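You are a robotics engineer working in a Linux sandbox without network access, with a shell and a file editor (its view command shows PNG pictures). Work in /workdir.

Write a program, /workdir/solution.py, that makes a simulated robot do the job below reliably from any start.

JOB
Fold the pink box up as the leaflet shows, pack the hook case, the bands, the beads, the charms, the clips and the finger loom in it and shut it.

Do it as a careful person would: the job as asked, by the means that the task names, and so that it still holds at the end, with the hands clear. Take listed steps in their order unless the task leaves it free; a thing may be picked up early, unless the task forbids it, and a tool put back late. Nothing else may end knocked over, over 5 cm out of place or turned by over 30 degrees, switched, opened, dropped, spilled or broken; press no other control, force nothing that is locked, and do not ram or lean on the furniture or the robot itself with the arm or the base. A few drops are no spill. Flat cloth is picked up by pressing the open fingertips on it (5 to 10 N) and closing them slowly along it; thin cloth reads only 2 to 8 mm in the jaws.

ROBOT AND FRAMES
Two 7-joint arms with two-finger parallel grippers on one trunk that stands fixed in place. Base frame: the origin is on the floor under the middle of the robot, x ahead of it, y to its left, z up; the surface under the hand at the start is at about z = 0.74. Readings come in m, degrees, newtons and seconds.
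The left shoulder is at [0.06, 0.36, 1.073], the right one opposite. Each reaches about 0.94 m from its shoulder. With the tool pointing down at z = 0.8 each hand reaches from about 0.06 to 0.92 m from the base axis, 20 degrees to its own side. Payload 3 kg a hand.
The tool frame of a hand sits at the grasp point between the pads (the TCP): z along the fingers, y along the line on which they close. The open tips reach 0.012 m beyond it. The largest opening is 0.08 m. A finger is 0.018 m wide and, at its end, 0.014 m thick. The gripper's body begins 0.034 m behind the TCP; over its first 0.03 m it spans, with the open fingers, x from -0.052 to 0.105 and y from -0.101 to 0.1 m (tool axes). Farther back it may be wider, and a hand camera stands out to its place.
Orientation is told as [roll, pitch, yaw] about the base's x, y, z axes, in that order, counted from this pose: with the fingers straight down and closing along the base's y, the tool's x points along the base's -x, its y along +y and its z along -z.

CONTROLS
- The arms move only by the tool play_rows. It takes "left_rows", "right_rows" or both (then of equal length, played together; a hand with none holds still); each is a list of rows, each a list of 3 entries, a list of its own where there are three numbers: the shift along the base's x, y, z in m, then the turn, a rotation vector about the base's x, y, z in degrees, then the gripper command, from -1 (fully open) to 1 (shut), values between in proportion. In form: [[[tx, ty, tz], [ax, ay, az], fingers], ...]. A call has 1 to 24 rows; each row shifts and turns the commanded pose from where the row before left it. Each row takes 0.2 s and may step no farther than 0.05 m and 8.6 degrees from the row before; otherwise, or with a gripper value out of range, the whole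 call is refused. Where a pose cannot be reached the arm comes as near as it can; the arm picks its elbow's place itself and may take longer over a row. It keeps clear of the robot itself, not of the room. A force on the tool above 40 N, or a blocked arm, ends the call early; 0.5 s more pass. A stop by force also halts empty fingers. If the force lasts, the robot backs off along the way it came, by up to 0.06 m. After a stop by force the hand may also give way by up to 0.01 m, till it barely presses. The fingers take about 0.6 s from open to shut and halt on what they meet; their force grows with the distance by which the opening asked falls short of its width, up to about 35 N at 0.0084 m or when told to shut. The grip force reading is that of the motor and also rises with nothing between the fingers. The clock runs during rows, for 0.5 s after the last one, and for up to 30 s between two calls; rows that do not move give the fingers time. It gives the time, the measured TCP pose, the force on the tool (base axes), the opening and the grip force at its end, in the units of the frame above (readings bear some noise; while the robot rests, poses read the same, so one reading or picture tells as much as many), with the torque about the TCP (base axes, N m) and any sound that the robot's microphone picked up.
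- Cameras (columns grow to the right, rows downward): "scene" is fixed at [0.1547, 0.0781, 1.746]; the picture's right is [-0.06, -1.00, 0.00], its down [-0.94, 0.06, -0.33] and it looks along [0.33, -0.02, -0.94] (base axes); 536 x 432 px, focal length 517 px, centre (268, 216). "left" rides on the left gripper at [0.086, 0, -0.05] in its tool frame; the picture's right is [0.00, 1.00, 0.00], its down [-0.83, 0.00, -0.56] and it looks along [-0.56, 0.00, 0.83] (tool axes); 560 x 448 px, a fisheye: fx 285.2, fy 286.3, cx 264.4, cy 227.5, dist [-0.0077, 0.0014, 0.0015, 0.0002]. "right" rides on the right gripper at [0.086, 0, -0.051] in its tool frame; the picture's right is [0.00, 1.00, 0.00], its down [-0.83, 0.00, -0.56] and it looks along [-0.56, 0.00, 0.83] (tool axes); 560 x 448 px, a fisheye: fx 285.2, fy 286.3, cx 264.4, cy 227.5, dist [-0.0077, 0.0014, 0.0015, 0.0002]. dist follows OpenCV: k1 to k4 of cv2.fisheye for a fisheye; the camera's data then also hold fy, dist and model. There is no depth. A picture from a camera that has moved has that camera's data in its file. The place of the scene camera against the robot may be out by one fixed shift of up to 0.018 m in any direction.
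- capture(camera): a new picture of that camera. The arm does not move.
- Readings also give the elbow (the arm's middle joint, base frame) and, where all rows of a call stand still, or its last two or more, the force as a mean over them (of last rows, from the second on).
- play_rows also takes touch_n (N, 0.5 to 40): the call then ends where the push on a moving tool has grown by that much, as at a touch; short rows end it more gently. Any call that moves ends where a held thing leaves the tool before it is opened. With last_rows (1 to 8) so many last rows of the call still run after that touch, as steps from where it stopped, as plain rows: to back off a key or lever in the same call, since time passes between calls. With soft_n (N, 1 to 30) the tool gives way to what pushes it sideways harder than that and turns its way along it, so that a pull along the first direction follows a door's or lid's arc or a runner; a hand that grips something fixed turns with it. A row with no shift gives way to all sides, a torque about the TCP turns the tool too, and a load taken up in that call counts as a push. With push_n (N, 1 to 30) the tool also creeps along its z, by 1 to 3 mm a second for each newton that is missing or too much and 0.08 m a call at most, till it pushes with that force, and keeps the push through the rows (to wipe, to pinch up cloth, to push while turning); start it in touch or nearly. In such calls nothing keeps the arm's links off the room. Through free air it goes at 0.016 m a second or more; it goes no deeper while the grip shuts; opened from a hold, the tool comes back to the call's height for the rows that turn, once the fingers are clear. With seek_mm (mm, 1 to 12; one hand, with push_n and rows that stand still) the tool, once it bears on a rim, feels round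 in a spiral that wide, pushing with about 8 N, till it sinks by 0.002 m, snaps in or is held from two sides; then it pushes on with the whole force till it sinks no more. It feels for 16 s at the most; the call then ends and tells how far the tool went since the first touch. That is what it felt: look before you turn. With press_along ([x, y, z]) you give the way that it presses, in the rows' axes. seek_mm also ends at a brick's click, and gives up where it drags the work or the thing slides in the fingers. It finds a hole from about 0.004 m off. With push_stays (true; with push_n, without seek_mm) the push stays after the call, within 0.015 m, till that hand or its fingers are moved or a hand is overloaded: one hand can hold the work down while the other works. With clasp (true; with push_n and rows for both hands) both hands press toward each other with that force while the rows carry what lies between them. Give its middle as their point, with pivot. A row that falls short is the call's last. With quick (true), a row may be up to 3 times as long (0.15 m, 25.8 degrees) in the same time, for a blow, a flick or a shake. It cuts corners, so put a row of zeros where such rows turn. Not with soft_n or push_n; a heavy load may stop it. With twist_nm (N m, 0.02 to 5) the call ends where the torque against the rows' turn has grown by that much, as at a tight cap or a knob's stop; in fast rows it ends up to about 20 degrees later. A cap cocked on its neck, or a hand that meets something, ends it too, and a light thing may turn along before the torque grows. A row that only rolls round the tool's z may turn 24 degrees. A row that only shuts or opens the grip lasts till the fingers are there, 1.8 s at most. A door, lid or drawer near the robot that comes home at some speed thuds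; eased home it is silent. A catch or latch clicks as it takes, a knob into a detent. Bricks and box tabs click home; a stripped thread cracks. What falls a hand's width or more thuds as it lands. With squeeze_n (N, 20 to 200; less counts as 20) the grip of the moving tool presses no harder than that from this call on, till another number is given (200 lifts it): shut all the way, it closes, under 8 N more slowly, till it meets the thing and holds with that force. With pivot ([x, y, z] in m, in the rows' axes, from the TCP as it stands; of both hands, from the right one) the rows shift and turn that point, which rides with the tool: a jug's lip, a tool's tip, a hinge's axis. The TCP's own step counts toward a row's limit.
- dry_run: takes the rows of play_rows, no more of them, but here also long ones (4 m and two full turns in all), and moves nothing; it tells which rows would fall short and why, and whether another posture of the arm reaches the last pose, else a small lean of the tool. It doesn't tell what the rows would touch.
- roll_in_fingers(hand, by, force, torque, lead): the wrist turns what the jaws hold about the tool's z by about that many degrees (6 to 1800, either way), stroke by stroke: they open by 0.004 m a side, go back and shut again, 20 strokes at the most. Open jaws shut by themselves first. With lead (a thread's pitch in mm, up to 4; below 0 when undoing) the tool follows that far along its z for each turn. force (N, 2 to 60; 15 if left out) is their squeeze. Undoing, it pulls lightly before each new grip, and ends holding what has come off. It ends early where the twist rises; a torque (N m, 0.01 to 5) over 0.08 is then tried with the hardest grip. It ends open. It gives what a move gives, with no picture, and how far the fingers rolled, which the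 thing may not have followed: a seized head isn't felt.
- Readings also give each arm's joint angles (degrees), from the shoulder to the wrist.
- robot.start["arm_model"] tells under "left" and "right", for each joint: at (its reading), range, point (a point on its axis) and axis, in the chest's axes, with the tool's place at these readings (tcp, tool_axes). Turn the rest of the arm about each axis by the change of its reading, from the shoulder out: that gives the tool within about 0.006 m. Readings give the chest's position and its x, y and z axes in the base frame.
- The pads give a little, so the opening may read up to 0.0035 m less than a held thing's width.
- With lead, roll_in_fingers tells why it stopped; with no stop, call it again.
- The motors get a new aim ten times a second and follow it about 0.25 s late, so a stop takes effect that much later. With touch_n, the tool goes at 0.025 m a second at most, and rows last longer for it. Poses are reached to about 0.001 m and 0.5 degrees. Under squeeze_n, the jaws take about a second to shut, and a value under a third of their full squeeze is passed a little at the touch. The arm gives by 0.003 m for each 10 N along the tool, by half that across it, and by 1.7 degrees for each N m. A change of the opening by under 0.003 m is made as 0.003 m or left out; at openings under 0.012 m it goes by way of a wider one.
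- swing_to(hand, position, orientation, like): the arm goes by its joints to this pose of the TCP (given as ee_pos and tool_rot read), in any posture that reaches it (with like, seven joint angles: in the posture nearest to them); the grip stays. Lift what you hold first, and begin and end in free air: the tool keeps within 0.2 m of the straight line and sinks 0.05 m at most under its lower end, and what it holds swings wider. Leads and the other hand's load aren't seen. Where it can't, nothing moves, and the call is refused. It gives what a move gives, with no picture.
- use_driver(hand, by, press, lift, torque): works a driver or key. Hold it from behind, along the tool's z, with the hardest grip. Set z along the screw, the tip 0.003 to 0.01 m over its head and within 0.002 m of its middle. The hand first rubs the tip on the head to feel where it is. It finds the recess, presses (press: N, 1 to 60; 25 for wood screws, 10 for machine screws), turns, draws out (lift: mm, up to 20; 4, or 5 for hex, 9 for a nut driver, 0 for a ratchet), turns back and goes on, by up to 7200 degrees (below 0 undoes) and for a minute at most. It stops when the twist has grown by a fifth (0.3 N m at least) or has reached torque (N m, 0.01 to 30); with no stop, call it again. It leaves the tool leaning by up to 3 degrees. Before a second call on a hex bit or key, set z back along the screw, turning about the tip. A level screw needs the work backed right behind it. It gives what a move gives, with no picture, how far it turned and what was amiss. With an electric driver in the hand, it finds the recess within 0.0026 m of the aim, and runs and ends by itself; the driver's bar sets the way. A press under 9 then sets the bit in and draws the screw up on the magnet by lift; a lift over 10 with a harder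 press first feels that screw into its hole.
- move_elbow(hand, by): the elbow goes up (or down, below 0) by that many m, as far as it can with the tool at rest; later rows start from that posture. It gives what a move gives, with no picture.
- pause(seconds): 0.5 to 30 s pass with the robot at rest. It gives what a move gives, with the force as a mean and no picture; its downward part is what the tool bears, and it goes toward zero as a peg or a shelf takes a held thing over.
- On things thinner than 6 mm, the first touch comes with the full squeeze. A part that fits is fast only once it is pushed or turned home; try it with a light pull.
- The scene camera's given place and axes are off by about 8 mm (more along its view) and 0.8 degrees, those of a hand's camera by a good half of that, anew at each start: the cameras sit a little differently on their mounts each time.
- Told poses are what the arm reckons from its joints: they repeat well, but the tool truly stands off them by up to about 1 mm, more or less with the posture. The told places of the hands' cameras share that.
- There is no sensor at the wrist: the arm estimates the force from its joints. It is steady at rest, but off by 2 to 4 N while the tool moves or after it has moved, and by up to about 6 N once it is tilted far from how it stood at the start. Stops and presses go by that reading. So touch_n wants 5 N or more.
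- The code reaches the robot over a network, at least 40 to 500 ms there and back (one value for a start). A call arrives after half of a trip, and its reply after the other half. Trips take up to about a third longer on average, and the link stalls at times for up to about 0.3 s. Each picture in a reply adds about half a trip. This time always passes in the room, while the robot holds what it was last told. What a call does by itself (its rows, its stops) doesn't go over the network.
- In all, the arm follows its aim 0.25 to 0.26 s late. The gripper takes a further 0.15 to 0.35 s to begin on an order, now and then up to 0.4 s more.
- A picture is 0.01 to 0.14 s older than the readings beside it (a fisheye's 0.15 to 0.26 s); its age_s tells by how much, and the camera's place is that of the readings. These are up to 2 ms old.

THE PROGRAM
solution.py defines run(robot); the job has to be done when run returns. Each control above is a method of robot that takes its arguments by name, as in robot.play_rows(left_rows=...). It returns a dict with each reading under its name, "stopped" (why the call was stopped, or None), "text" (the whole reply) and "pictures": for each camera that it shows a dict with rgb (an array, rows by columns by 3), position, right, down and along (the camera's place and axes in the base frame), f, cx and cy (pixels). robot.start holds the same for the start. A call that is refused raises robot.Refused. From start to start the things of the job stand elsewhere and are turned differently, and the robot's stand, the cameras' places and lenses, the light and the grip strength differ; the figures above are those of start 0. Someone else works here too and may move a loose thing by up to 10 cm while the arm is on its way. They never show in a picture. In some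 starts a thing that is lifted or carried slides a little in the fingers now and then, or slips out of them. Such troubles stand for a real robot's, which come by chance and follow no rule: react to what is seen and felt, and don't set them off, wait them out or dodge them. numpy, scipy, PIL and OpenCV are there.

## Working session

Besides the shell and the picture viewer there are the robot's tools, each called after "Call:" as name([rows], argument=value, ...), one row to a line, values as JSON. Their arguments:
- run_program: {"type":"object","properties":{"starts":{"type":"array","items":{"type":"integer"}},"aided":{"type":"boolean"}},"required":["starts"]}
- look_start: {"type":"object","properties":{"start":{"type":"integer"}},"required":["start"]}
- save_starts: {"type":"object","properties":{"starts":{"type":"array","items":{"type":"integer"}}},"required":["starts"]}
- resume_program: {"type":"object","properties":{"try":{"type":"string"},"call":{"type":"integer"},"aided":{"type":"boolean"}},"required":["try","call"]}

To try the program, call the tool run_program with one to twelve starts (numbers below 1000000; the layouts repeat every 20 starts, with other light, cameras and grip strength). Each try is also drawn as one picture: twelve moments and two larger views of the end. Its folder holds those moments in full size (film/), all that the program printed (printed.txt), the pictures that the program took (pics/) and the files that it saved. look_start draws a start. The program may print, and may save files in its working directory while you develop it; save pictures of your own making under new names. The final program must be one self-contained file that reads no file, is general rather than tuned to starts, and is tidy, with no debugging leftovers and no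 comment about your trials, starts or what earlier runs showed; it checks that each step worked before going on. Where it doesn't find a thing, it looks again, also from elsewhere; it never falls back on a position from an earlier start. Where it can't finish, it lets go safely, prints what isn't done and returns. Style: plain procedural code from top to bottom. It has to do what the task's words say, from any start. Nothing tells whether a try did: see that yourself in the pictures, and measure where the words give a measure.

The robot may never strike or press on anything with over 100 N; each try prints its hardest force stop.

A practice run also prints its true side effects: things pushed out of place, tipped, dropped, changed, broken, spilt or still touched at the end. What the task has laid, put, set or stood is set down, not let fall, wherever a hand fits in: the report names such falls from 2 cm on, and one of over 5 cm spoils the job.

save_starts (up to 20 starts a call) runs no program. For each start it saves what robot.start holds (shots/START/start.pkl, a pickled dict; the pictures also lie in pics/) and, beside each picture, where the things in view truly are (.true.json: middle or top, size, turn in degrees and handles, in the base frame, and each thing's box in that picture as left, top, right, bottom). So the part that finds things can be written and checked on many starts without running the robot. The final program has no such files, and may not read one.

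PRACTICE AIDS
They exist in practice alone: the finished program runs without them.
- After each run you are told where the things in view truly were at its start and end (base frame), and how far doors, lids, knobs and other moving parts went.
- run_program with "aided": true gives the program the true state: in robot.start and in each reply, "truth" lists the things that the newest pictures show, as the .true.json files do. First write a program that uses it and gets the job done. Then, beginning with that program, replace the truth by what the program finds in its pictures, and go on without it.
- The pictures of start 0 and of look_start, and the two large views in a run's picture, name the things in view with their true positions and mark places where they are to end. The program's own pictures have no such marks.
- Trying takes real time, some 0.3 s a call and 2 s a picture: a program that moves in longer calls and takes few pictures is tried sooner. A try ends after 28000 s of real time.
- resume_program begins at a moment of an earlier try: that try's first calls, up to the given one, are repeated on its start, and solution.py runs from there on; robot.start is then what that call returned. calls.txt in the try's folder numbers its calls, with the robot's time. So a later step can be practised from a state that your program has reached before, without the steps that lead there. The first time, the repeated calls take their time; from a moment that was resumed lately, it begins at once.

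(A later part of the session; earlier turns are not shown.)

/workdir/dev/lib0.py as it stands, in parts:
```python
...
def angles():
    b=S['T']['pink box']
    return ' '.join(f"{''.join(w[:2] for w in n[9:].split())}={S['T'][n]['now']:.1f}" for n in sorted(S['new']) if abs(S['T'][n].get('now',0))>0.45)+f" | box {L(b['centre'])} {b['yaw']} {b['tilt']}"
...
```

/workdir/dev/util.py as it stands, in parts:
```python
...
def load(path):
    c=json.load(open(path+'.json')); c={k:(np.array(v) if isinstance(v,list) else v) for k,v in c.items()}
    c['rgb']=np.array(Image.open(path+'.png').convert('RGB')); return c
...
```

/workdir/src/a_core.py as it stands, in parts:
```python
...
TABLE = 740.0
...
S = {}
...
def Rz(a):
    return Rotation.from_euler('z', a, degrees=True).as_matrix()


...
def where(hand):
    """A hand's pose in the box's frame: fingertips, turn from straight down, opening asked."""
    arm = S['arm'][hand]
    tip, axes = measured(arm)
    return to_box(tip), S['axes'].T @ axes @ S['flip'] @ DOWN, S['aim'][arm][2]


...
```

View /workdir/view/m.png

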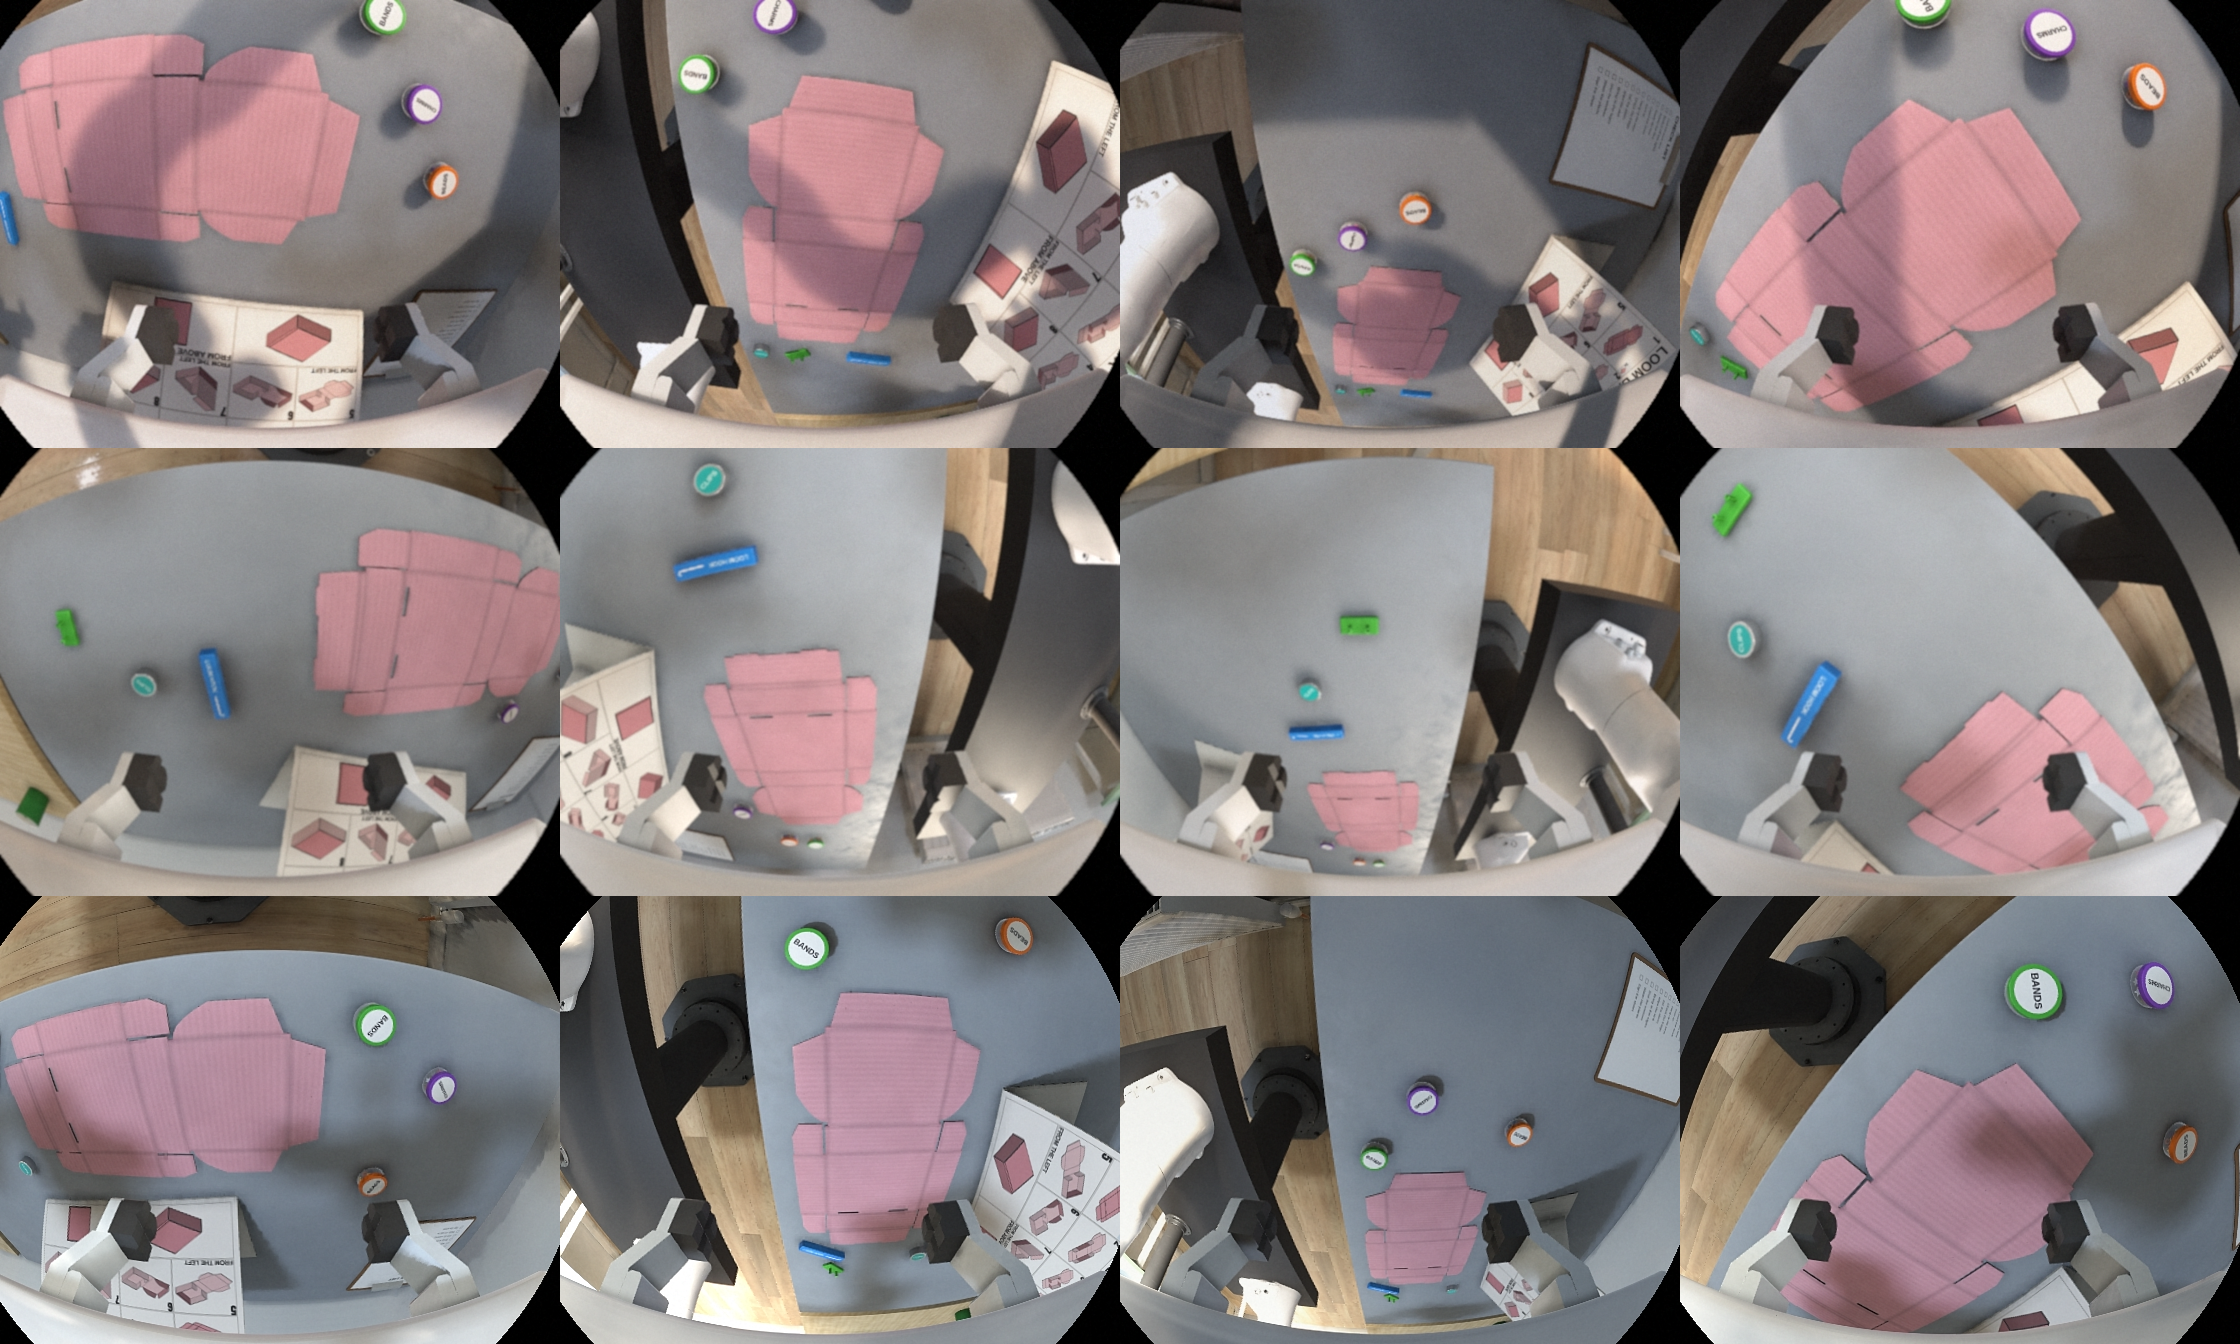

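```bash
cd /workdir; cat > src/b_see.py <<'E'


# ---------------------------------------------------------------- seeing the box

def both_sides(name, parent, hinge, way, outline):
    """A panel on the far side of the blank and its mirror image on the near side."""
    return {side + name: (parent if parent in ('base', 'lid') else side + parent, (sign * hinge[0], hinge[1]),
                          (sign * way[0], way[1]), [(sign * x, y) for x, y in outline][::sign])
            for side, sign in (('far ', 1), ('near ', -1))}


def symmetric(half):
    return half + [(-x, y) for x, y in half[::-1]]


# name: parent, a point of its crease, the way out from the crease, outline (anticlockwise, flat, mm)
PANELS = {
    'base': (None, None, None, symmetric([(81.4, -71.6), (81.4, 71.6)])),
    **both_sides('side', 'base', (81.4, 0), (1, 0), [(81.4, -68.4), (128.6, -68.4), (128.6, 68.4), (81.4, 68.4)]),
    **both_sides('front ear', 'side', (0, -68.4), (0, -1),
                 [(84, -68.4), (84, -126.6), (117, -126.6), (127, -108.6), (127, -68.4)]),
    **both_sides('back ear', 'side', (0, 68.4), (0, 1), [(127, 68.4), (127, 104), (117, 121), (84, 121), (84, 68.4)]),
    'front wall': ('base', (0, -71.6), (0, -1), symmetric([(81.4, -118.8), (81.4, -71.6)])),
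    'wall top': ('front wall', (0, -118.8), (0, -1), symmetric([(78, -125.7), (78, -118.8)])),
    'inner wall': ('wall top', (0, -125.7), (0, -1),
                   symmetric([(27, -170), (29, -173), (60, -173), (62, -170), (77, -170), (77, -125.7)])),
    'back wall': ('base', (0, 71.6), (0, 1), symmetric([(81.4, 71.6), (81.4, 118.4)])),
    'lid': ('back wall', (0, 118.4), (0, 1), symmetric([(77.2, 118.4), (77.2, 251.6)])),
    **both_sides('wing', 'lid', (77.2, 0), (1, 0),
                 [(77.2, 128), (91.2, 133), (103.2, 147), (112.5, 168), (112.5, 233), (77.2, 247)]),
    'flap': ('lid', (0, 251.6), (0, 1), symmetric([(74, 251.6), (63, 290)])),
}


def rim_points(outline):
    """Points every few mm along those edges of a panel that border on no other panel, and the ways out there."""
    points, ways = [], []
    for a, b in zip(np.array(outline, float), np.roll(outline, -1, 0)):
        length = np.linalg.norm(b - a)
        way = np.array([b[1] - a[1], a[0] - b[0]]) / length
        for part in np.arange(3, length - 2.5, 3.5) / length:
            beyond = (a + part * (b - a) + 5 * way).tolist()
            if all(cv2.pointPolygonTest(np.float32(panel[3]), beyond, False) < 0 for panel in PANELS.values()):
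                points.append([*(a + part * (b - a)), 1.5])
                ways.append([*way, 0])
    return np.reshape(points, (-1, 3)), np.reshape(ways, (-1, 3))


RIMS = {name: rim_points(panel[3]) for name, panel in PANELS.items()}


def photograph(arm):
    return prepare(S['robot'].capture(camera=arm)['pictures'][arm], arm)


def prepare(picture, arm):
    rgb = cv2.GaussianBlur(np.float32(picture['rgb']), (0, 0), 0.7)
    rows, columns = np.mgrid[:rgb.shape[0], :rgb.shape[1]]
    u, v = (columns - picture['cx']) / picture['f'], (rows - picture['cy']) / picture['fy']
    clear = (np.hypot(u, v) < 1.02) & (v < 0.52) & ((v < 0.24) | (np.abs(u) < 0.25))
    return dict(arm=arm, rgb=rgb, pink=rgb @ np.float32([1, -2, 1]), clear=clear, place=np.array(picture['position']) * 1000,
                axes=np.array([picture[k] for k in ('right', 'down', 'along')]), dist=picture['dist'],
                focal=np.array([picture['f'], picture['fy']]), centre=np.array([picture['cx'], picture['cy']]))


def camera_pose(view):
    """The camera's place and axes, with what is known of how it sits on its mount."""
    mount = S['mount'][view['arm']]
    return view['place'] + mount[:3] @ view['axes'], Rotation.from_rotvec(mount[3:], degrees=True).as_matrix() @ view['axes']


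def project(view, points):
    place, axes = camera_pose(view)
    rays = (points - place) @ axes.T
    across = np.linalg.norm(rays[..., :2], axis=-1) + 1e-9
    angle = np.arctan2(across, rays[..., 2])
    bent = angle * (1 + sum(k * angle ** (2 * i + 2) for i, k in enumerate(view['dist'])))
    return view['centre'] + view['focal'] * rays[..., :2] * (bent / across)[..., None]


def sample(image, pixels):
    """An image's values at a rows-by-columns array of pixel positions."""
    return cv2.remap(np.float32(image), np.float32(pixels), None, cv2.INTER_LINEAR)


def in_view(view, pixels):
    return sample(view['clear'], pixels) > 0.99


def placings(pose, angles):
    """For each panel, the turn and shift that take its flat outline to where it is in the room."""
    placed = {'base': (Rz(pose[2]), np.array([pose[0], pose[1], TABLE]))}
    for name, (parent, hinge, way, _) in list(PANELS.items())[1:]:
        fold = Rotation.from_rotvec(np.array([way[1], -way[0], 0]) * float(angles.get(name, 0)), degrees=True).as_matrix()
        turn, shift = placed[parent]
        placed[name] = turn @ fold, shift + turn @ (np.eye(3) - fold) @ [*hinge, 1.5]
    return placed


def rim_in_room(view, placed, names):
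    """The rims of these panels on the faces turned to the camera, and the ways out from them."""
    points, ways = [], []
    for name in names:
        turn, shift = placed[name]
        rim = RIMS[name][0] @ turn.T + shift
        points.append(rim + 1.5 * np.sign((view['place'] - rim) @ turn[:, 2])[:, None] * turn[:, 2])
        ways.append(RIMS[name][1] @ turn.T)
    return np.concatenate(points), np.concatenate(ways)


def outward(view, points, ways):
    """Where rim points are in the picture, and the unit normals of the rim there."""
    pixels = project(view, points)
    return pixels, (project(view, points + ways) - pixels)
E
cat > dev/v.py <<'E'
import sys,glob,json,os,pickle
import numpy as np
from PIL import Image
src=''.join(open(f).read() for f in sorted(glob.glob('/workdir/src/[a-x]_*.py')))
exec(compile(src,'src','exec'))
S['mount']={'left':np.zeros(6),'right':np.zeros(6)}
def loadview(f):
    c=json.load(open(f[:-4]+'.json')); c['rgb']=np.array(Image.open(f).convert('RGB')); v=prepare(c,'left' if 'left' in f else 'right'); v['file']=f; v['raw']=c['rgb']; return v
def runviews(d,lo=1,hi=10**9):
    return [loadview(f) for f in sorted(glob.glob(f'/workdir/runs/{d}/pics/*.png'),key=lambda f:int(os.path.basename(f).split('_')[0])) if 'scene' not in f and lo<=int(os.path.basename(f).split('_')[0])<=hi]
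def truth(s):
    T={}
    for c in ('scene','left','right'):
        for t in json.load(open(f'/workdir/shots/{s%20}/pics/000_{c}.true.json'))['things']: T[t['name']]=t
    return T
def truepose(s):
    T=truth(s); b=T['pink box']; c=np.array(b['centre'][:2])*1000
    P=[];Q=[]
    for n,q in (('lid flap',251.6),('lid',118.4),('back wall',71.6),('front wall',-71.6),('wall top',-118.8),('inner wall',-125.7)):
        if 'pink box '+n in T: P.append(np.array(T['pink box '+n]['pivot'][:2])*1000); Q.append(q)
    P.append(c);Q.append(0); A=np.c_[np.ones(len(Q)),Q]; k=np.linalg.lstsq(A,np.array(P),rcond=None)[0]
    return np.array([*k[0],np.degrees(np.arctan2(-k[1][0],k[1][1]))])
E
python3 - <<'E'
import json
d=json.load(open('/workdir/shots/6/pics/000_scene.true.json'))
for c in ('scene','left','right'):
  for t in json.load(open(f'/workdir/shots/6/pics/000_{c}.true.json'))['things']:
    if not t['name'].startswith('pink') and c=='scene' or t['name'] in('leaflet',): print(c,t)
E
```

```text
scene {'name': 'hook case', 'centre': [0.54, -0.113, 0.748], 'size': [0.1, 0.02, 0.017], 'yaw': -123.0, 'tilt': 0, 'foot_top_z': [0.74, 0.757], 'box': [364, 159, 398, 194]}
scene {'name': 'bands', 'centre': [0.581, 0.491, 0.75], 'size': [0.043, 0.043, 0.021], 'yaw': 32.0, 'tilt': 0, 'foot_top_z': [0.74, 0.761], 'box': [151, 87, 168, 102]}
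scene {'name': 'beads', 'centre': [0.382, 0.446, 0.75], 'size': [0.043, 0.043, 0.021], 'yaw': -19.0, 'tilt': 0, 'foot_top_z': [0.74, 0.761], 'box': [137, 158, 156, 176]}
scene {'name': 'charms', 'centre': [0.458, 0.495, 0.75], 'size': [0.043, 0.043, 0.021], 'yaw': 23.0, 'tilt': 0, 'foot_top_z': [0.74, 0.761], 'box': [130, 126, 149, 144]}
scene {'name': 'clips', 'centre': [0.434, -0.182, 0.748], 'size': [0.036, 0.036, 0.017], 'yaw': 75.0, 'tilt': 0, 'foot_top_z': [0.74, 0.757], 'box': [390, 216, 407, 232]}
scene {'name': 'finger loom', 'centre': [0.352, -0.252, 0.751], 'size': [0.052, 0.026, 0.023], 'yaw': -109.0, 'tilt': 0, 'foot_top_z': [0.74, 0.763], 'box': [407, 255, 431, 276]}
scene {'name': 'leaflet', 'centre': [0.706, 0.177, 0.873], 'size': [0.42, 0.193, 0.265], 'yaw': -96.0, 'tilt': 0, 'foot_top_z': [0.74, 1.005], 'box': [201, 0, 373, 150]}
left {'name': 'leaflet', 'centre': [0.706, 0.177, 0.873], 'size': [0.42, 0.193, 0.265], 'yaw': -96.0, 'tilt': 0, 'foot_top_z': [0.74, 1.005], 'box': [-28, 225, 251, 451]}
right {'name': 'leaflet', 'centre': [0.706, 0.177, 0.873], 'size': [0.42, 0.193, 0.265], 'yaw': -96.0, 'tilt': 0, 'foot_top_z': [0.74, 1.005], 'box': [263, 130, 543, 394]}
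```

```bash
cd /workdir; python3 - <<'E'
s=open('src/b_see.py').read()
a=s.index('def rim_in_room')
s=s[:a]+'''def rim_in_room(view, placed, names):
    """The rims of these panels on the faces turned to the camera, with the ways out from them and along them."""
    rims = []
    for name in names:
        turn, shift = placed[name]
        points, out = RIMS[name][0] @ turn.T + shift, RIMS[name][1] @ turn.T
        points += 1.5 * np.sign((view['place'] - points) @ turn[:, 2])[:, None] * turn[:, 2]
        rims.append([points, out, np.cross(turn[:, 2], out)])
    return np.concatenate(rims, axis=1)


def rim_in_picture(view, rim):
    """The rim's pixels, its outward normals there, and how many pixels a mm of the panel covers along them."""
    pixels = project(view, rim[0])
    out, along = project(view, rim[0] + rim[1]) - pixels, project(view, rim[0] + rim[2]) - pixels
    normals = along[:, ::-1] * [1, -1] / (np.linalg.norm(along, axis=1, keepdims=True) + 1e-9)
    scale = np.sum(out * normals, 1)
    return pixels, normals * np.sign(scale)[:, None], np.abs(scale)


def find_steps(view, image, pixels, normals, reach, least):
    """Along each normal, the place within reach where the image falls to less than half. Also tells which were found."""
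    offsets = np.arange(-reach - 3, reach + 3.1, 0.5)
    line = pixels[:, None] + offsets[:, None] * normals[:, None]
    profile, bright = sample(image, line), sample(view['rgb'].sum(2), line)
    fall = profile[:, :-4] - profile[:, 4:]
    best = 4 + np.argmax((fall * (1 - 0.5 * (offsets[2:-2] / (reach + 1)) ** 2))[:, 4:-4], 1)
    at = np.arange(len(pixels))
    weights = np.maximum(np.stack([fall[at, best + k] for k in range(-3, 4)], 1) - 0.4 * fall[at, best][:, None], 1e-6)
    middle = offsets[best + 2] + 0.5 * (weights @ np.arange(-3, 4)) / weights.sum(1)
    inside, outside = profile[at, best - 3], profile[at, best + 7]
    good = (inside > least * (bright[at, best - 3] + 30)) & (outside < 0.5 * inside) & in_view(view, line).all(1)
    return pixels + middle[:, None] * normals, good


def fit_box(views, pose, angles, names, free=(), reaches=(8, 4, 2), calibrate=False):
    """Fit the box's pose, the free angles and, if asked, the cameras' mounts to the pink rims of the named panels.

    Returns the pose, the angles and the share of the rim in view that was found where they put it."""
    def unpack(x):
        if calibrate:
            S['mount'] = {'left': x[-12:-6], 'right': x[-6:]}
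        return placings(x[:3], {**angles, **dict(zip(free, x[3:]))})

    def misses(x):
        placed = unpack(x)
        parts = [np.sum((project(view, rim_in_room(view, placed, names)[0][good]) - found[good]) * normals[good], 1)
                 for view, (found, good, normals, _) in zip(views, marks)]
        return np.concatenate(parts + [(x - guess) / spread])

    guess = np.array([*pose, *(angles[name] for name in free), *([0] * 12 if calibrate else [])], float)
    spread = np.array([100, 100, 50] + [10] * len(free) + ([4, 4, 4, 0.5, 0.5, 0.5] * 2 if calibrate else []))
    x = np.concatenate([guess[:-12], S['mount']['left'], S['mount']['right']]) if calibrate else guess
    for reach in reaches:
        placed, marks = unpack(x), []
        for view in views:
            pixels, normals, scale = rim_in_picture(view, rim_in_room(view, placed, names))
            found, good = find_steps(view, view['pink'], pixels, normals, reach, 0.05)
            usable = (scale > 0.25) & in_view(view, pixels[:, None])[:, 0]
            marks.append((found, good & usable, normals, usable))
        x = least_squares(misses, x, loss='cauchy', f_scale=reach / 4, max_nfev=12).x
    close = np.sum(np.abs(misses(x)[:-len(x)]) < 1.3)
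    S['dbg'] = marks, misses(x)[:-len(x)]  #DEV
    return x[:3], {**angles, **dict(zip(free, x[3:]))}, close / max(sum(mark[3].sum() for mark in marks), 30)


GRID = 2.0
PLAN = np.stack([*np.meshgrid(np.arange(100, 950, GRID), np.arange(-750, 750, GRID), indexing='ij')], -1)


def from_above(views, z, plan=PLAN):
    """The pictures laid out on a level plane, each spot taken from the camera that sees it most steeply."""
    points = np.dstack([plan, np.full(plan.shape[:2], TABLE + z)])
    rgb, steepest = np.zeros(points.shape, np.float32), np.zeros(plan.shape[:2])
    for view in views:
        pixels = project(view, points)
        steep = in_view(view, pixels) * (view['place'][2] - TABLE) / np.linalg.norm(points - view['place'], axis=2)
        better = steep > steepest
        rgb[better], steepest[better] = sample(view['rgb'], pixels)[better], steep[better]
    return rgb


def is_pink(rgb):
    red, green, blue = np.moveaxis(rgb, -1, 0)
    return (red + blue - 2 * green > 0.065 * (red + green + blue + 30)) & (red > 0.95 * blue) & (red > 1.1 * green)


def guess_blank(views):
    """The flat blank's rough pose, from the largest pink patch on the table."""
    pink = cv2.morphologyEx(np.uint8(is_pink(from_above(views, 3))), cv2.MORPH_OPEN, np.ones((7, 7)))
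    count, labels, stats, _ = cv2.connectedComponentsWithStats(pink)
    if count < 2 or stats[1:, 4].max() * GRID ** 2 < 40000:
        return None
    patch = np.float32(labels == 1 + np.argmax(stats[1:, 4]))[::2, ::2]
    patch, best = np.pad(patch, 80), (0, None)
    for yaw in range(-180, 180, 3):
        stencil = np.zeros((161, 161), np.float32)
        for *_, outline in PANELS.values():
            cv2.fillPoly(stencil, [np.int32(np.round((outline @ Rz(yaw)[:2, :2].T)[:, ::-1] / (2 * GRID) + 80))], 1)
        _, overlap, _, (column, row) = cv2.minMaxLoc(cv2.matchTemplate(patch, stencil, cv2.TM_CCORR))
        if overlap / stencil.sum() > best[0]:
            best = overlap / stencil.sum(), np.array([*(PLAN[0, 0] + np.array([row, column]) * 2 * GRID), yaw])
    return best[1]
'''
open('src/b_see.py','w').write(s)
E
cat > /tmp/t.py <<'E'
exec(open('/workdir/dev/v.py').read())
import time
np.set_printoptions(precision=2,suppress=True,linewidth=200)
acc=[]
for s in (0,3,6,7,11,17):
    S['mount']={'left':np.zeros(6),'right':np.zeros(6)}
    V=runviews(f'063_start{s}')[:8]; t=time.time()
    g=guess_blank(V); t1=time.time()
    p,_,q=fit_box(V,g,{},list(PANELS),reaches=(14,8,4,2,2),calibrate=True)
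    print(s,g,p-truepose(s),round(q,2),S['mount']['left'],S['mount']['right'],'rms',np.median(np.abs(S['dbg'][1])).round(2),np.mean(S['dbg'][1]).round(2),round(t1-t,1),round(time.time()-t1,1))
    X,Y=np.meshgrid(np.arange(140,-140,-.33),np.arange(300,-185,-.33),indexing='ij')
    plan=np.dstack([X,Y])@Rz(p[2])[:2,:2].T+p[:2]
    acc.append(from_above(V,3,plan))
im=np.uint8(np.mean(acc,0))
Image.fromarray(im).save('/tmp/mean.png')
im=im.copy()
for *_,o in PANELS.values(): cv2.polylines(im,[np.int32(np.round(np.array([((300-y)/.33,(140-x)/.33) for x,y in o])*8))],True,(0,255,0),1,shift=3)
Image.fromarray(im).save('/workdir/view/a.png')
E
python3 /tmp/t.py
```

```text
0 [548. -38.  -3.] [-1.08 -1.52  0.19] 0.81 [ 0.02  1.09 -2.77  0.05 -0.15 -0.12] [-0.1  -1.36  5.61  0.15 -0.23  0.08] rms 0.41 -0.27 0.8 3.0
3 [ 560.  242. -165.] [-0.9   3.65  0.02] 0.82 [-2.65 -0.39 -1.91  0.77 -0.39 -0.19] [-1.61  0.86  8.23  0.19  0.31  0.42] rms 0.37 -0.25 0.8 2.9
6 [368.  66. -18.] [-1.45 -1.67  0.16] 0.79 [-0.33 -6.61 -1.33  0.12  0.12  0.29] [-0.17  0.78 -0.02  0.94 -0.01  0.49] rms 0.42 -0.24 0.8 3.6
7 [416. -30.  -9.] [ 0.33 -0.8   0.13] 0.79 [-3.85  0.56 -5.03  0.28  0.39 -0.04] [-0.17  4.03  1.22  0.13  0.3   0.92] rms 0.31 -0.35 0.8 3.4
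11 [472.  62.   3.] [ 1.05 -1.57 -0.14] 0.8 [-0.77 -0.83  0.4   0.17  0.35  0.54] [ 0.79  1.63 -3.71  0.05  0.17 -0.32] rms 0.38 -0.25 0.8 3.4
17 [508. -54.   3.] [-1.3  -0.22  0.12] 0.81 [2.75 3.75 1.13 0.08 0.04 0.1 ] [ 3.13  4.74  6.8  -0.34 -0.25 -0.04] rms 0.33 -0.22 0.8 3.5
```

View /workdir/view/a.png

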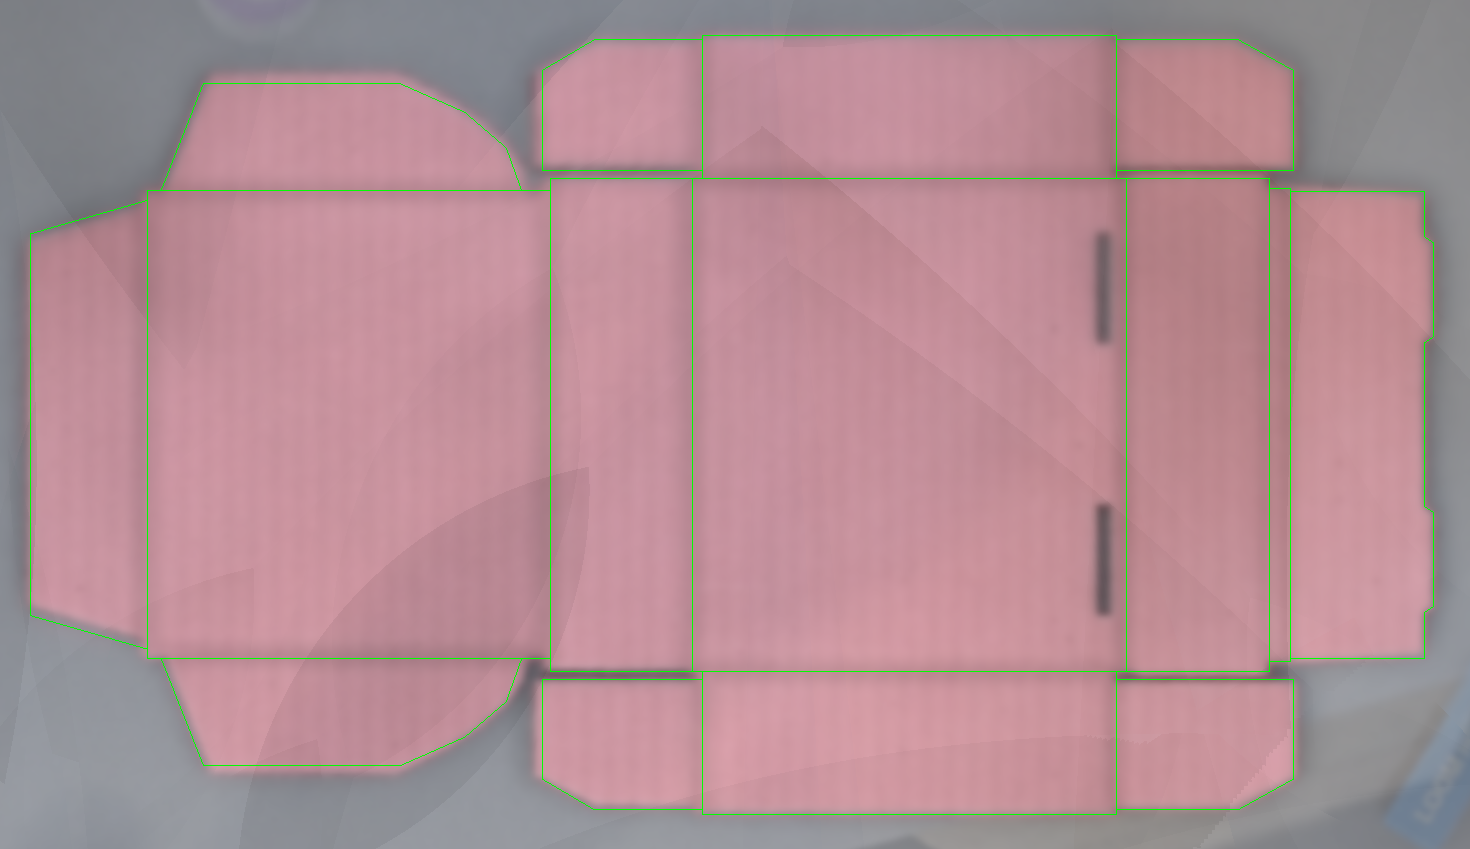

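```bash
cd /workdir; cat > /tmp/t.py <<'E'
exec(open('/workdir/dev/v.py').read())
np.set_printoptions(precision=2,suppress=True,linewidth=200)
import collections
data={s:runviews(f'063_start{s}')[:8] for s in (0,3,6,7,11,17)}
names=list(PANELS)
RIMS={n:(a.copy(),b) for n,(a,b) in RIMS.items()}
orig={n:a.copy() for n,(a,b) in RIMS.items()}
keys=[]
for n in names:
    for p,w in zip(*RIMS[n]):
        sg=np.sign(p[0]) or 1
        keys.append((n.replace('far ','').replace('near ',''),round(w[0]*sg,2)+0.,round(w[1],2)+0.,round(p[:2]@w[:2])))
K=sorted(set(keys)); idx=np.array([K.index(k) for k in keys])
P0=np.concatenate([orig[n] for n in names]); W=np.concatenate([RIMS[n][1] for n in names])
along=np.abs(P0[:,0])*-W[:,1]+P0[:,1]*W[:,0]*np.sign(P0[:,0])
off=np.zeros(len(P0)); state={s:(truepose(s),{'left':np.zeros(6),'right':np.zeros(6)}) for s in data}
for it in range(5):
    R=[[] for _ in K]
    for s,V in data.items():
        S['mount']=state[s][1]
        p,_,q=fit_box(V,state[s][0],{},names,reaches=(14,8,4,3) if it==0 else (4,3),calibrate=True)
        state[s]=p,S['mount']; marks,mis=S['dbg']; i=0; pv=[]
        for v,(f,g,nn,u) in zip(V,marks):
            sc=rim_in_picture(v,rim_in_room(v,placings(p,{}),names))[2]
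            m=mis[i:i+g.sum()]; i+=g.sum(); pv.append(np.median(np.abs(m)))
            for j,r in zip(np.where(g)[0],m):
                if sc[j]>.6: R[idx[j]].append((j,-r/sc[j]))
        if it==4: print(s,p-truepose(s),round(q,2),S['mount']['left'],S['mount']['right'],np.array(pv))
    for k,r in enumerate(R):
        if len(r)<15: continue
        j=np.array([a for a,b in r]); d=np.array([b for a,b in r]); m=idx==k; c=along[m].mean()
        sol=least_squares(lambda x:np.r_[x[0]+x[1]*(along[j]-c)-d,x[1]*30],[0,0],loss='cauchy',f_scale=.7).x
        off[m]+=sol[0]+sol[1]*(along[m]-c)
        if it==4: print(K[k],len(r),'off',off[m].mean().round(2),'ends',[(np.abs((P0+off[:,None]*W)[m][e][:2])).round(1).tolist() for e in (along[m].argmin(),along[m].argmax())])
    i=0
    for n in names:
        L=len(orig[n]); RIMS[n][0][:]=orig[n]+off[i:i+L,None]*RIMS[n][1]; i+=L
E
python3 /tmp/t.py
```

```text
0 [-0.4  -1.46 -0.1 ] 0.93 [-0.5   2.82 -3.22 -0.14 -0.28 -0.13] [-0.04 -0.61  5.83  0.08 -0.18 -0.07] [0.13 0.1  0.1  0.07 0.29 0.11 0.15 0.06]
3 [-0.88  3.29  0.18] 0.93 [-2.06 -0.92 -1.99  0.89 -0.31 -0.12] [-0.06 -1.39  8.91  0.39  0.39  0.31] [0.13 0.19 0.15 0.34 0.1  0.14 0.17 0.48]
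6 [-0.73 -1.48  0.06] 0.93 [-1.54 -4.68 -1.83 -0.11 -0.14  0.21] [0.14 0.91 0.28 0.94 0.06 0.44] [0.08 0.06 0.17 0.09 0.23 0.05 0.1  0.09]
7 [ 0.51 -0.36  0.03] 0.93 [-4.43  0.59 -4.69  0.28  0.32 -0.05] [-0.14  4.5   1.58  0.05  0.29  0.83] [0.13 0.14 0.14 0.12 0.18 0.16 0.13 0.1 ]
11 [ 1.4  -1.21 -0.17] 0.92 [-2.09  2.05 -0.01 -0.14  0.14  0.39] [ 1.09  2.38 -3.59 -0.03  0.23 -0.36] [0.09 0.1  0.12 0.13 0.35 0.13 0.24 0.08]
17 [-1.1  -0.48 -0.01] 0.95 [3.22 2.15 1.45 0.27 0.08 0.22] [ 2.83  4.84  7.1  -0.37 -0.25 -0.16] [0.12 0.06 0.07 0.09 0.07 0.11 0.21 0.05]
('back ear', np.float64(0.0), np.float64(1.0), 121) 231 off 2.31 ends [[114.0, 123.4], [87.0, 123.2]]
('back ear', np.float64(0.86), np.float64(0.51), 162) 145 off -0.1 ends [[125.1, 106.0], [118.7, 118.9]]
('back ear', np.float64(1.0), np.float64(0.0), 127) 281 off -0.43 ends [[126.7, 71.4], [126.4, 101.0]]
('flap', np.float64(0.0), np.float64(1.0), 290) 510 off 0.99 ends [[60.0, 290.9], [0.5, 291.1]]
('flap', np.float64(0.96), np.float64(0.28), 140) 329 off -1.72 ends [[71.9, 254.1], [61.8, 286.5]]
('front ear', np.float64(-1.0), np.float64(0.0), -84) 70 off -0.89 ends [[84.9, 120.1], [84.8, 123.9]]
('front ear', np.float64(0.0), np.float64(-1.0), 127) 238 off 1.25 ends [[87.0, 127.8], [114.0, 127.9]]
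('front ear', np.float64(0.87), np.float64(-0.49), 164) 144 off -0.39 ends [[118.4, 123.9], [124.9, 110.9]]
('front ear', np.float64(1.0), np.float64(0.0), 127) 295 off -0.39 ends [[126.6, 105.6], [126.6, 71.4]]
('inner wall', np.float64(0.0), np.float64(-1.0), 170) 336 off 0.07 ends [[0.5, 170.1], [74.0, 170.0]]
('inner wall', np.float64(0.0), np.float64(-1.0), 173) 271 off -0.01 ends [[32.0, 173.0], [57.0, 173.0]]
('inner wall', np.float64(1.0), np.float64(0.0), 77) 404 off 0.31 ends [[76.0, 167.2], [78.6, 128.5]]
('lid', np.float64(0.0), np.float64(1.0), 252) 30 off 1.74 ends [[74.2, 253.3], [72.8, 253.3]]
('lid', np.float64(1.0), np.float64(0.0), 77) 104 off 1.12 ends [[78.3, 121.4], [78.4, 248.6]]
('side', np.float64(1.0), np.float64(0.0), 129) 1197 off -0.13 ends [[128.5, 65.4], [128.5, 65.4]]
('wall top', np.float64(1.0), np.float64(0.0), 78) 36 off 0.57 ends [[78.6, 122.7], [78.6, 121.8]]
('wing', np.float64(0.34), np.float64(-0.94), -95) 95 off 2.43 ends [[81.0, 126.4], [89.1, 130.1]]
('wing', np.float64(0.37), np.float64(0.93), 258) 292 off -1.07 ends [[109.3, 233.1], [79.6, 245.0]]
('wing', np.float64(0.76), np.float64(-0.65), -17) 132 off 1.55 ends [[94.4, 134.2], [102.4, 143.8]]
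('wing', np.float64(0.91), np.float64(-0.4), 35) 165 off 2.22 ends [[105.9, 149.1], [113.8, 164.1]]
('wing', np.float64(1.0), np.float64(0.0), 112) 517 off 3.32 ends [[115.9, 171.0], [115.7, 230.0]]
```

```bash
cd /workdir; python3 - <<'E'
s=open('src/b_see.py').read()
a=s.index("PANELS = {"); b=s.index("def rim_points")
s=s[:a]+'''PANELS = {
    'base': (None, None, None, symmetric([(81.4, -71.6), (81.4, 71.6)])),
    **both_sides('side', 'base', (81.4, 0), (1, 0), [(81.4, -68.4), (128.5, -68.4), (128.5, 68.4), (81.4, 68.4)]),
    **both_sides('front ear', 'side', (0, -68.4), (0, -1),
                 [(84.8, -68.4), (84.8, -127.8), (116.4, -127.8), (126.6, -107.5), (126.6, -68.4)]),
    **both_sides('back ear', 'side', (0, 68.4), (0, 1),
                 [(126.6, 68.4), (126.6, 103), (116.4, 123.3), (84.8, 123.3), (84.8, 68.4)]),
    'front wall': ('base', (0, -71.6), (0, -1), symmetric([(81.4, -118.8), (81.4, -71.6)])),
    'wall top': ('front wall', (0, -118.8), (0, -1), symmetric([(78.6, -125.7), (78.6, -118.8)])),
    'inner wall': ('wall top', (0, -125.7), (0, -1),
                   symmetric([(27, -170), (29, -173), (60, -173), (62, -170), (75.8, -170), (78.7, -125.7)])),
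    'back wall': ('base', (0, 71.6), (0, 1), symmetric([(81.4, 71.6), (81.4, 118.4)])),
    'lid': ('back wall', (0, 118.4), (0, 1), symmetric([(78.4, 118.4), (78.4, 253.2)])),
    **both_sides('wing', 'lid', (77.2, 0), (1, 0),
                 [(77.2, 124.7), (92, 131.3), (104.3, 146), (115.8, 168), (115.8, 230.5), (77.2, 245.9)]),
    'flap': ('lid', (0, 251.6), (0, 1), symmetric([(72.6, 251.6), (60.5, 291)])),
}


'''+s[b:]
open('src/b_see.py','w').write(s)
E
cat > /tmp/t.py <<'E'
exec(open('/workdir/dev/v.py').read())
np.set_printoptions(precision=2,suppress=True,linewidth=200)
names=list(PANELS)
for s in (0,3,6,7,11,17):
    V=runviews(f'063_start{s}')[:8]; S['mount']={'left':np.zeros(6),'right':np.zeros(6)}
    p,_,q=fit_box(V,truepose(s),{},names,reaches=(14,8,4,3,2),calibrate=True)
    marks,_=S['dbg']; base=[dict(v) for v in V]
    for mode in ('none','focal','perview'):
        def res(x):
            S['mount']={'left':x[3:9],'right':x[9:15]}; pl=placings(x[:3],{}); out=[]
            for i,(v,(f,g,nn,u)) in enumerate(zip(base,marks)):
                v=dict(v); k=int(v['arm']=='right')
                if mode=='focal': v['focal']=v['focal']*(1+x[15+k]/100); v['centre']=v['centre']+x[17+2*k:19+2*k]
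                if mode=='perview': d=x[15+6*i:21+6*i]; v['place']=v['place']+d[:3]; v['axes']=v['axes']@Rotation.from_rotvec(d[3:],degrees=True).as_matrix()
                out.append(np.sum((project(v,rim_in_room(v,pl,names)[0][g])-f[g])*nn[g],1))
            return np.concatenate(out+[x[3:15]/np.array([4,4,4,.5,.5,.5]*2),x[15:]/sp])
        sp={'none':np.zeros(0),'focal':np.array([1,1,3,3,3,3]),'perview':np.array([.5,.5,.5,.06,.06,.06]*8)}[mode]
        r=least_squares(res,np.r_[p,S['mount']['left'],S['mount']['right'],0*sp],loss='cauchy',f_scale=.4,max_nfev=15)
        print(s,mode,r.x[:3]-truepose(s),round(r.cost),r.x[15:] if mode=='focal' else '')
        if mode=='perview' and s in(0,3): print(r.x[15:].reshape(-1,6))
E
python3 /tmp/t.py
```

```text
0 none [-0.24 -1.38 -0.1 ] 35 
0 focal [-0.36 -1.61 -0.13] 31 [-0.26  0.06 -4.04  0.41 -0.83 -0.2 ]
0 perview [-0.33 -1.59 -0.09] 37 
[[-0.07  0.04  0.03 -0.13 -0.04 -0.01]
 [ 0.04  0.05 -0.04 -0.03 -0.02  0.  ]
 [ 0.01  0.03  0.04 -0.    0.13 -0.06]
 [ 0.01  0.02 -0.02  0.01 -0.    0.  ]
 [ 0.02 -0.    0.01  0.04  0.12 -0.14]
 [-0.    0.01  0.01 -0.04  0.   -0.01]
 [ 0.    0.02  0.02 -0.07  0.04 -0.07]
 [ 0.01  0.    0.    0.    0.02  0.01]]
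3 none [-0.86  3.31  0.19] 41 
3 focal [-0.8   3.35  0.18] 38 [-0.16  1.85 -0.97 -0.77  4.52 -3.22]
3 perview [-0.87  3.23  0.17] 82 
[[-0.02  0.01  0.06  0.   -0.   -0.04]
 [ 0.03 -0.01  0.    0.06  0.03  0.19]
 [-0.03  0.    0.07  0.02  0.08  0.01]
 [ 0.02  0.04  0.02 -0.31  0.13  0.02]
 [ 0.    0.02  0.03  0.03  0.07  0.01]
 [ 0.01  0.    0.   -0.01  0.03  0.08]
 [ 0.01  0.01  0.03  0.01 -0.02 -0.02]
 [-0.01 -0.   -0.01  0.02 -0.02 -0.01]]
6 none [-0.71 -1.48  0.07] 37 
6 focal [-0.66 -1.47  0.08] 37 [ 0.06 -0.12 -0.75 -0.3  -1.19 -0.74]
6 perview [-0.68 -1.38  0.09] 25 
7 none [ 0.52 -0.38  0.03] 49 
7 focal [ 0.54 -0.39  0.03] 46 [-0.22 -0.18 -1.27 -1.18 -0.59 -0.24]
7 perview [ 0.66 -0.67 -0.01] 27 
11 none [ 1.4  -1.22 -0.17] 52 
11 focal [ 1.46 -1.17 -0.15] 49 [ 0.4  -0.02  1.14  1.23 -2.4   1.04]
11 perview [ 1.07 -0.9  -0.19] 30 
17 none [-1.1  -0.49 -0.02] 26 
17 focal [-1.12 -0.59 -0.03] 23 [-0.16  0.32 -0.97 -1.01 -1.12  0.01]
17 perview [-0.87 -0.61 -0.01] 19 
```

```bash
cd /workdir; python3 - <<'E'
s=open('src/b_see.py').read()
for a,b in (("(84.8, -127.8), (116.4, -127.8), (126.6, -107.5)","(84.8, -129.1), (116.4, -129.1), (126.6, -108.8)"),("(126.6, 103), (116.4, 123.3), (84.8, 123.3)","(126.6, 101.7), (116.4, 122), (84.8, 122)"),
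 ("(27, -170), (29, -173), (60, -173), (62, -170), (75.8, -170)","(27, -171.3), (29, -174.3), (60, -174.3), (62, -171.3), (75.8, -171.3)"),("253.2","251.6"),
 ("(77.2, 124.7), (92, 131.3), (104.3, 146), (115.8, 168), (115.8, 230.5), (77.2, 245.9)","(77.2, 123.4), (92, 130), (104.3, 144.7), (115.8, 166.7), (115.8, 229.2), (77.2, 244.6)"),("(72.6, 251.6), (60.5, 291)","(72.3, 251.6), (60.5, 289.7)")):
    assert a in s; s=s.replace(a,b)
open('src/b_see.py','w').write(s)
from PIL import Image; import glob,os
fs=[f for f in sorted(glob.glob('runs/063_start0/pics/*.png')) if 'scene' not in f and int(os.path.basename(f)[:3])>30]
fs=fs[0:2]+fs[4:6]+fs[8:]
im=Image.new('RGB',(400*5,400*2))
for i,f in enumerate(fs): im.paste(Image.open(f).crop((80,0,480,400)),(i//2*400,i%2*400))
im.save('view/m.png')
E
grep -A0 -B3 LOOK runs/063_start0/log.txt | grep -v '^--' | cut -c1-200 | tail -29
```

```text
LOOK flat 16 [547. -35. 740.] -3.0
[53] cap front  |[ 1 -2  1] -4 0
[54] cap lid  |[ 1 -2  1] -4 0
[55] cap scene  |[ 1 -2  1] -4 0
LOOK sides 53 [548. -37. 740.] -4.0
[62] cap front lefrea=-8 rifrea=-5 |[ 1 -1  2] -4 0
[63] cap lid lefrea=-8 rifrea=-5 |[ 1 -1  2] -4 0
[64] cap scene lefrea=-8 rifrea=-5 |[ 1 -1  2] -4 0
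LOOK squeezed 62 [549. -38. 740.] -4.0
[80] cap front lefrea=-8 rifrea=-5 |[0 0 2] -4 0
[81] cap lid lefrea=-8 rifrea=-5 |[0 0 2] -4 0
[82] cap scene lefrea=-8 rifrea=-5 |[0 0 2] -4 0
LOOK back ears 80 [549. -38. 740.] -4.0
[98] cap front lefrea=82 rifrea=84 |[0 0 2] -4 0
[99] cap lid lefrea=82 rifrea=84 |[0 0 2] -4 0
[100] cap scene lefrea=82 rifrea=84 |[0 0 2] -4 0
LOOK front ears 98 [549. -38. 740.] -4.0
[105] cap front lefrea=82 rifrea=84 |[0 0 2] -4 0
[106] cap lid lefrea=82 rifrea=84 |[0 0 2] -4 0
[107] cap scene lefrea=82 rifrea=84 |[0 0 2] -4 0
LOOK straight 105 [549. -38. 740.] -4.0
[124] cap front frwa=50 lefrea=84 rifrea=84 wato=31 |[1 1 1] -4 0
[125] cap lid frwa=50 lefrea=84 rifrea=84 wato=31 |[1 1 1] -4 0
[126] cap scene frwa=50 lefrea=84 rifrea=84 wato=31 |[1 1 1] -4 0
LOOK front 124 [550. -37. 740.] -4.0
[145] cap front frwa=89 inwa=91 lefrea=90 rifrea=90 wato=88 |[1 0 2] -4 0
[146] cap lid frwa=89 inwa=91 lefrea=90 rifrea=90 wato=88 |[1 0 2] -4 0
[147] cap scene frwa=89 inwa=91 wato=88 |[1 0 2] -4 0
LOOK locked 145 [551. -37. 740.] -4.0
```

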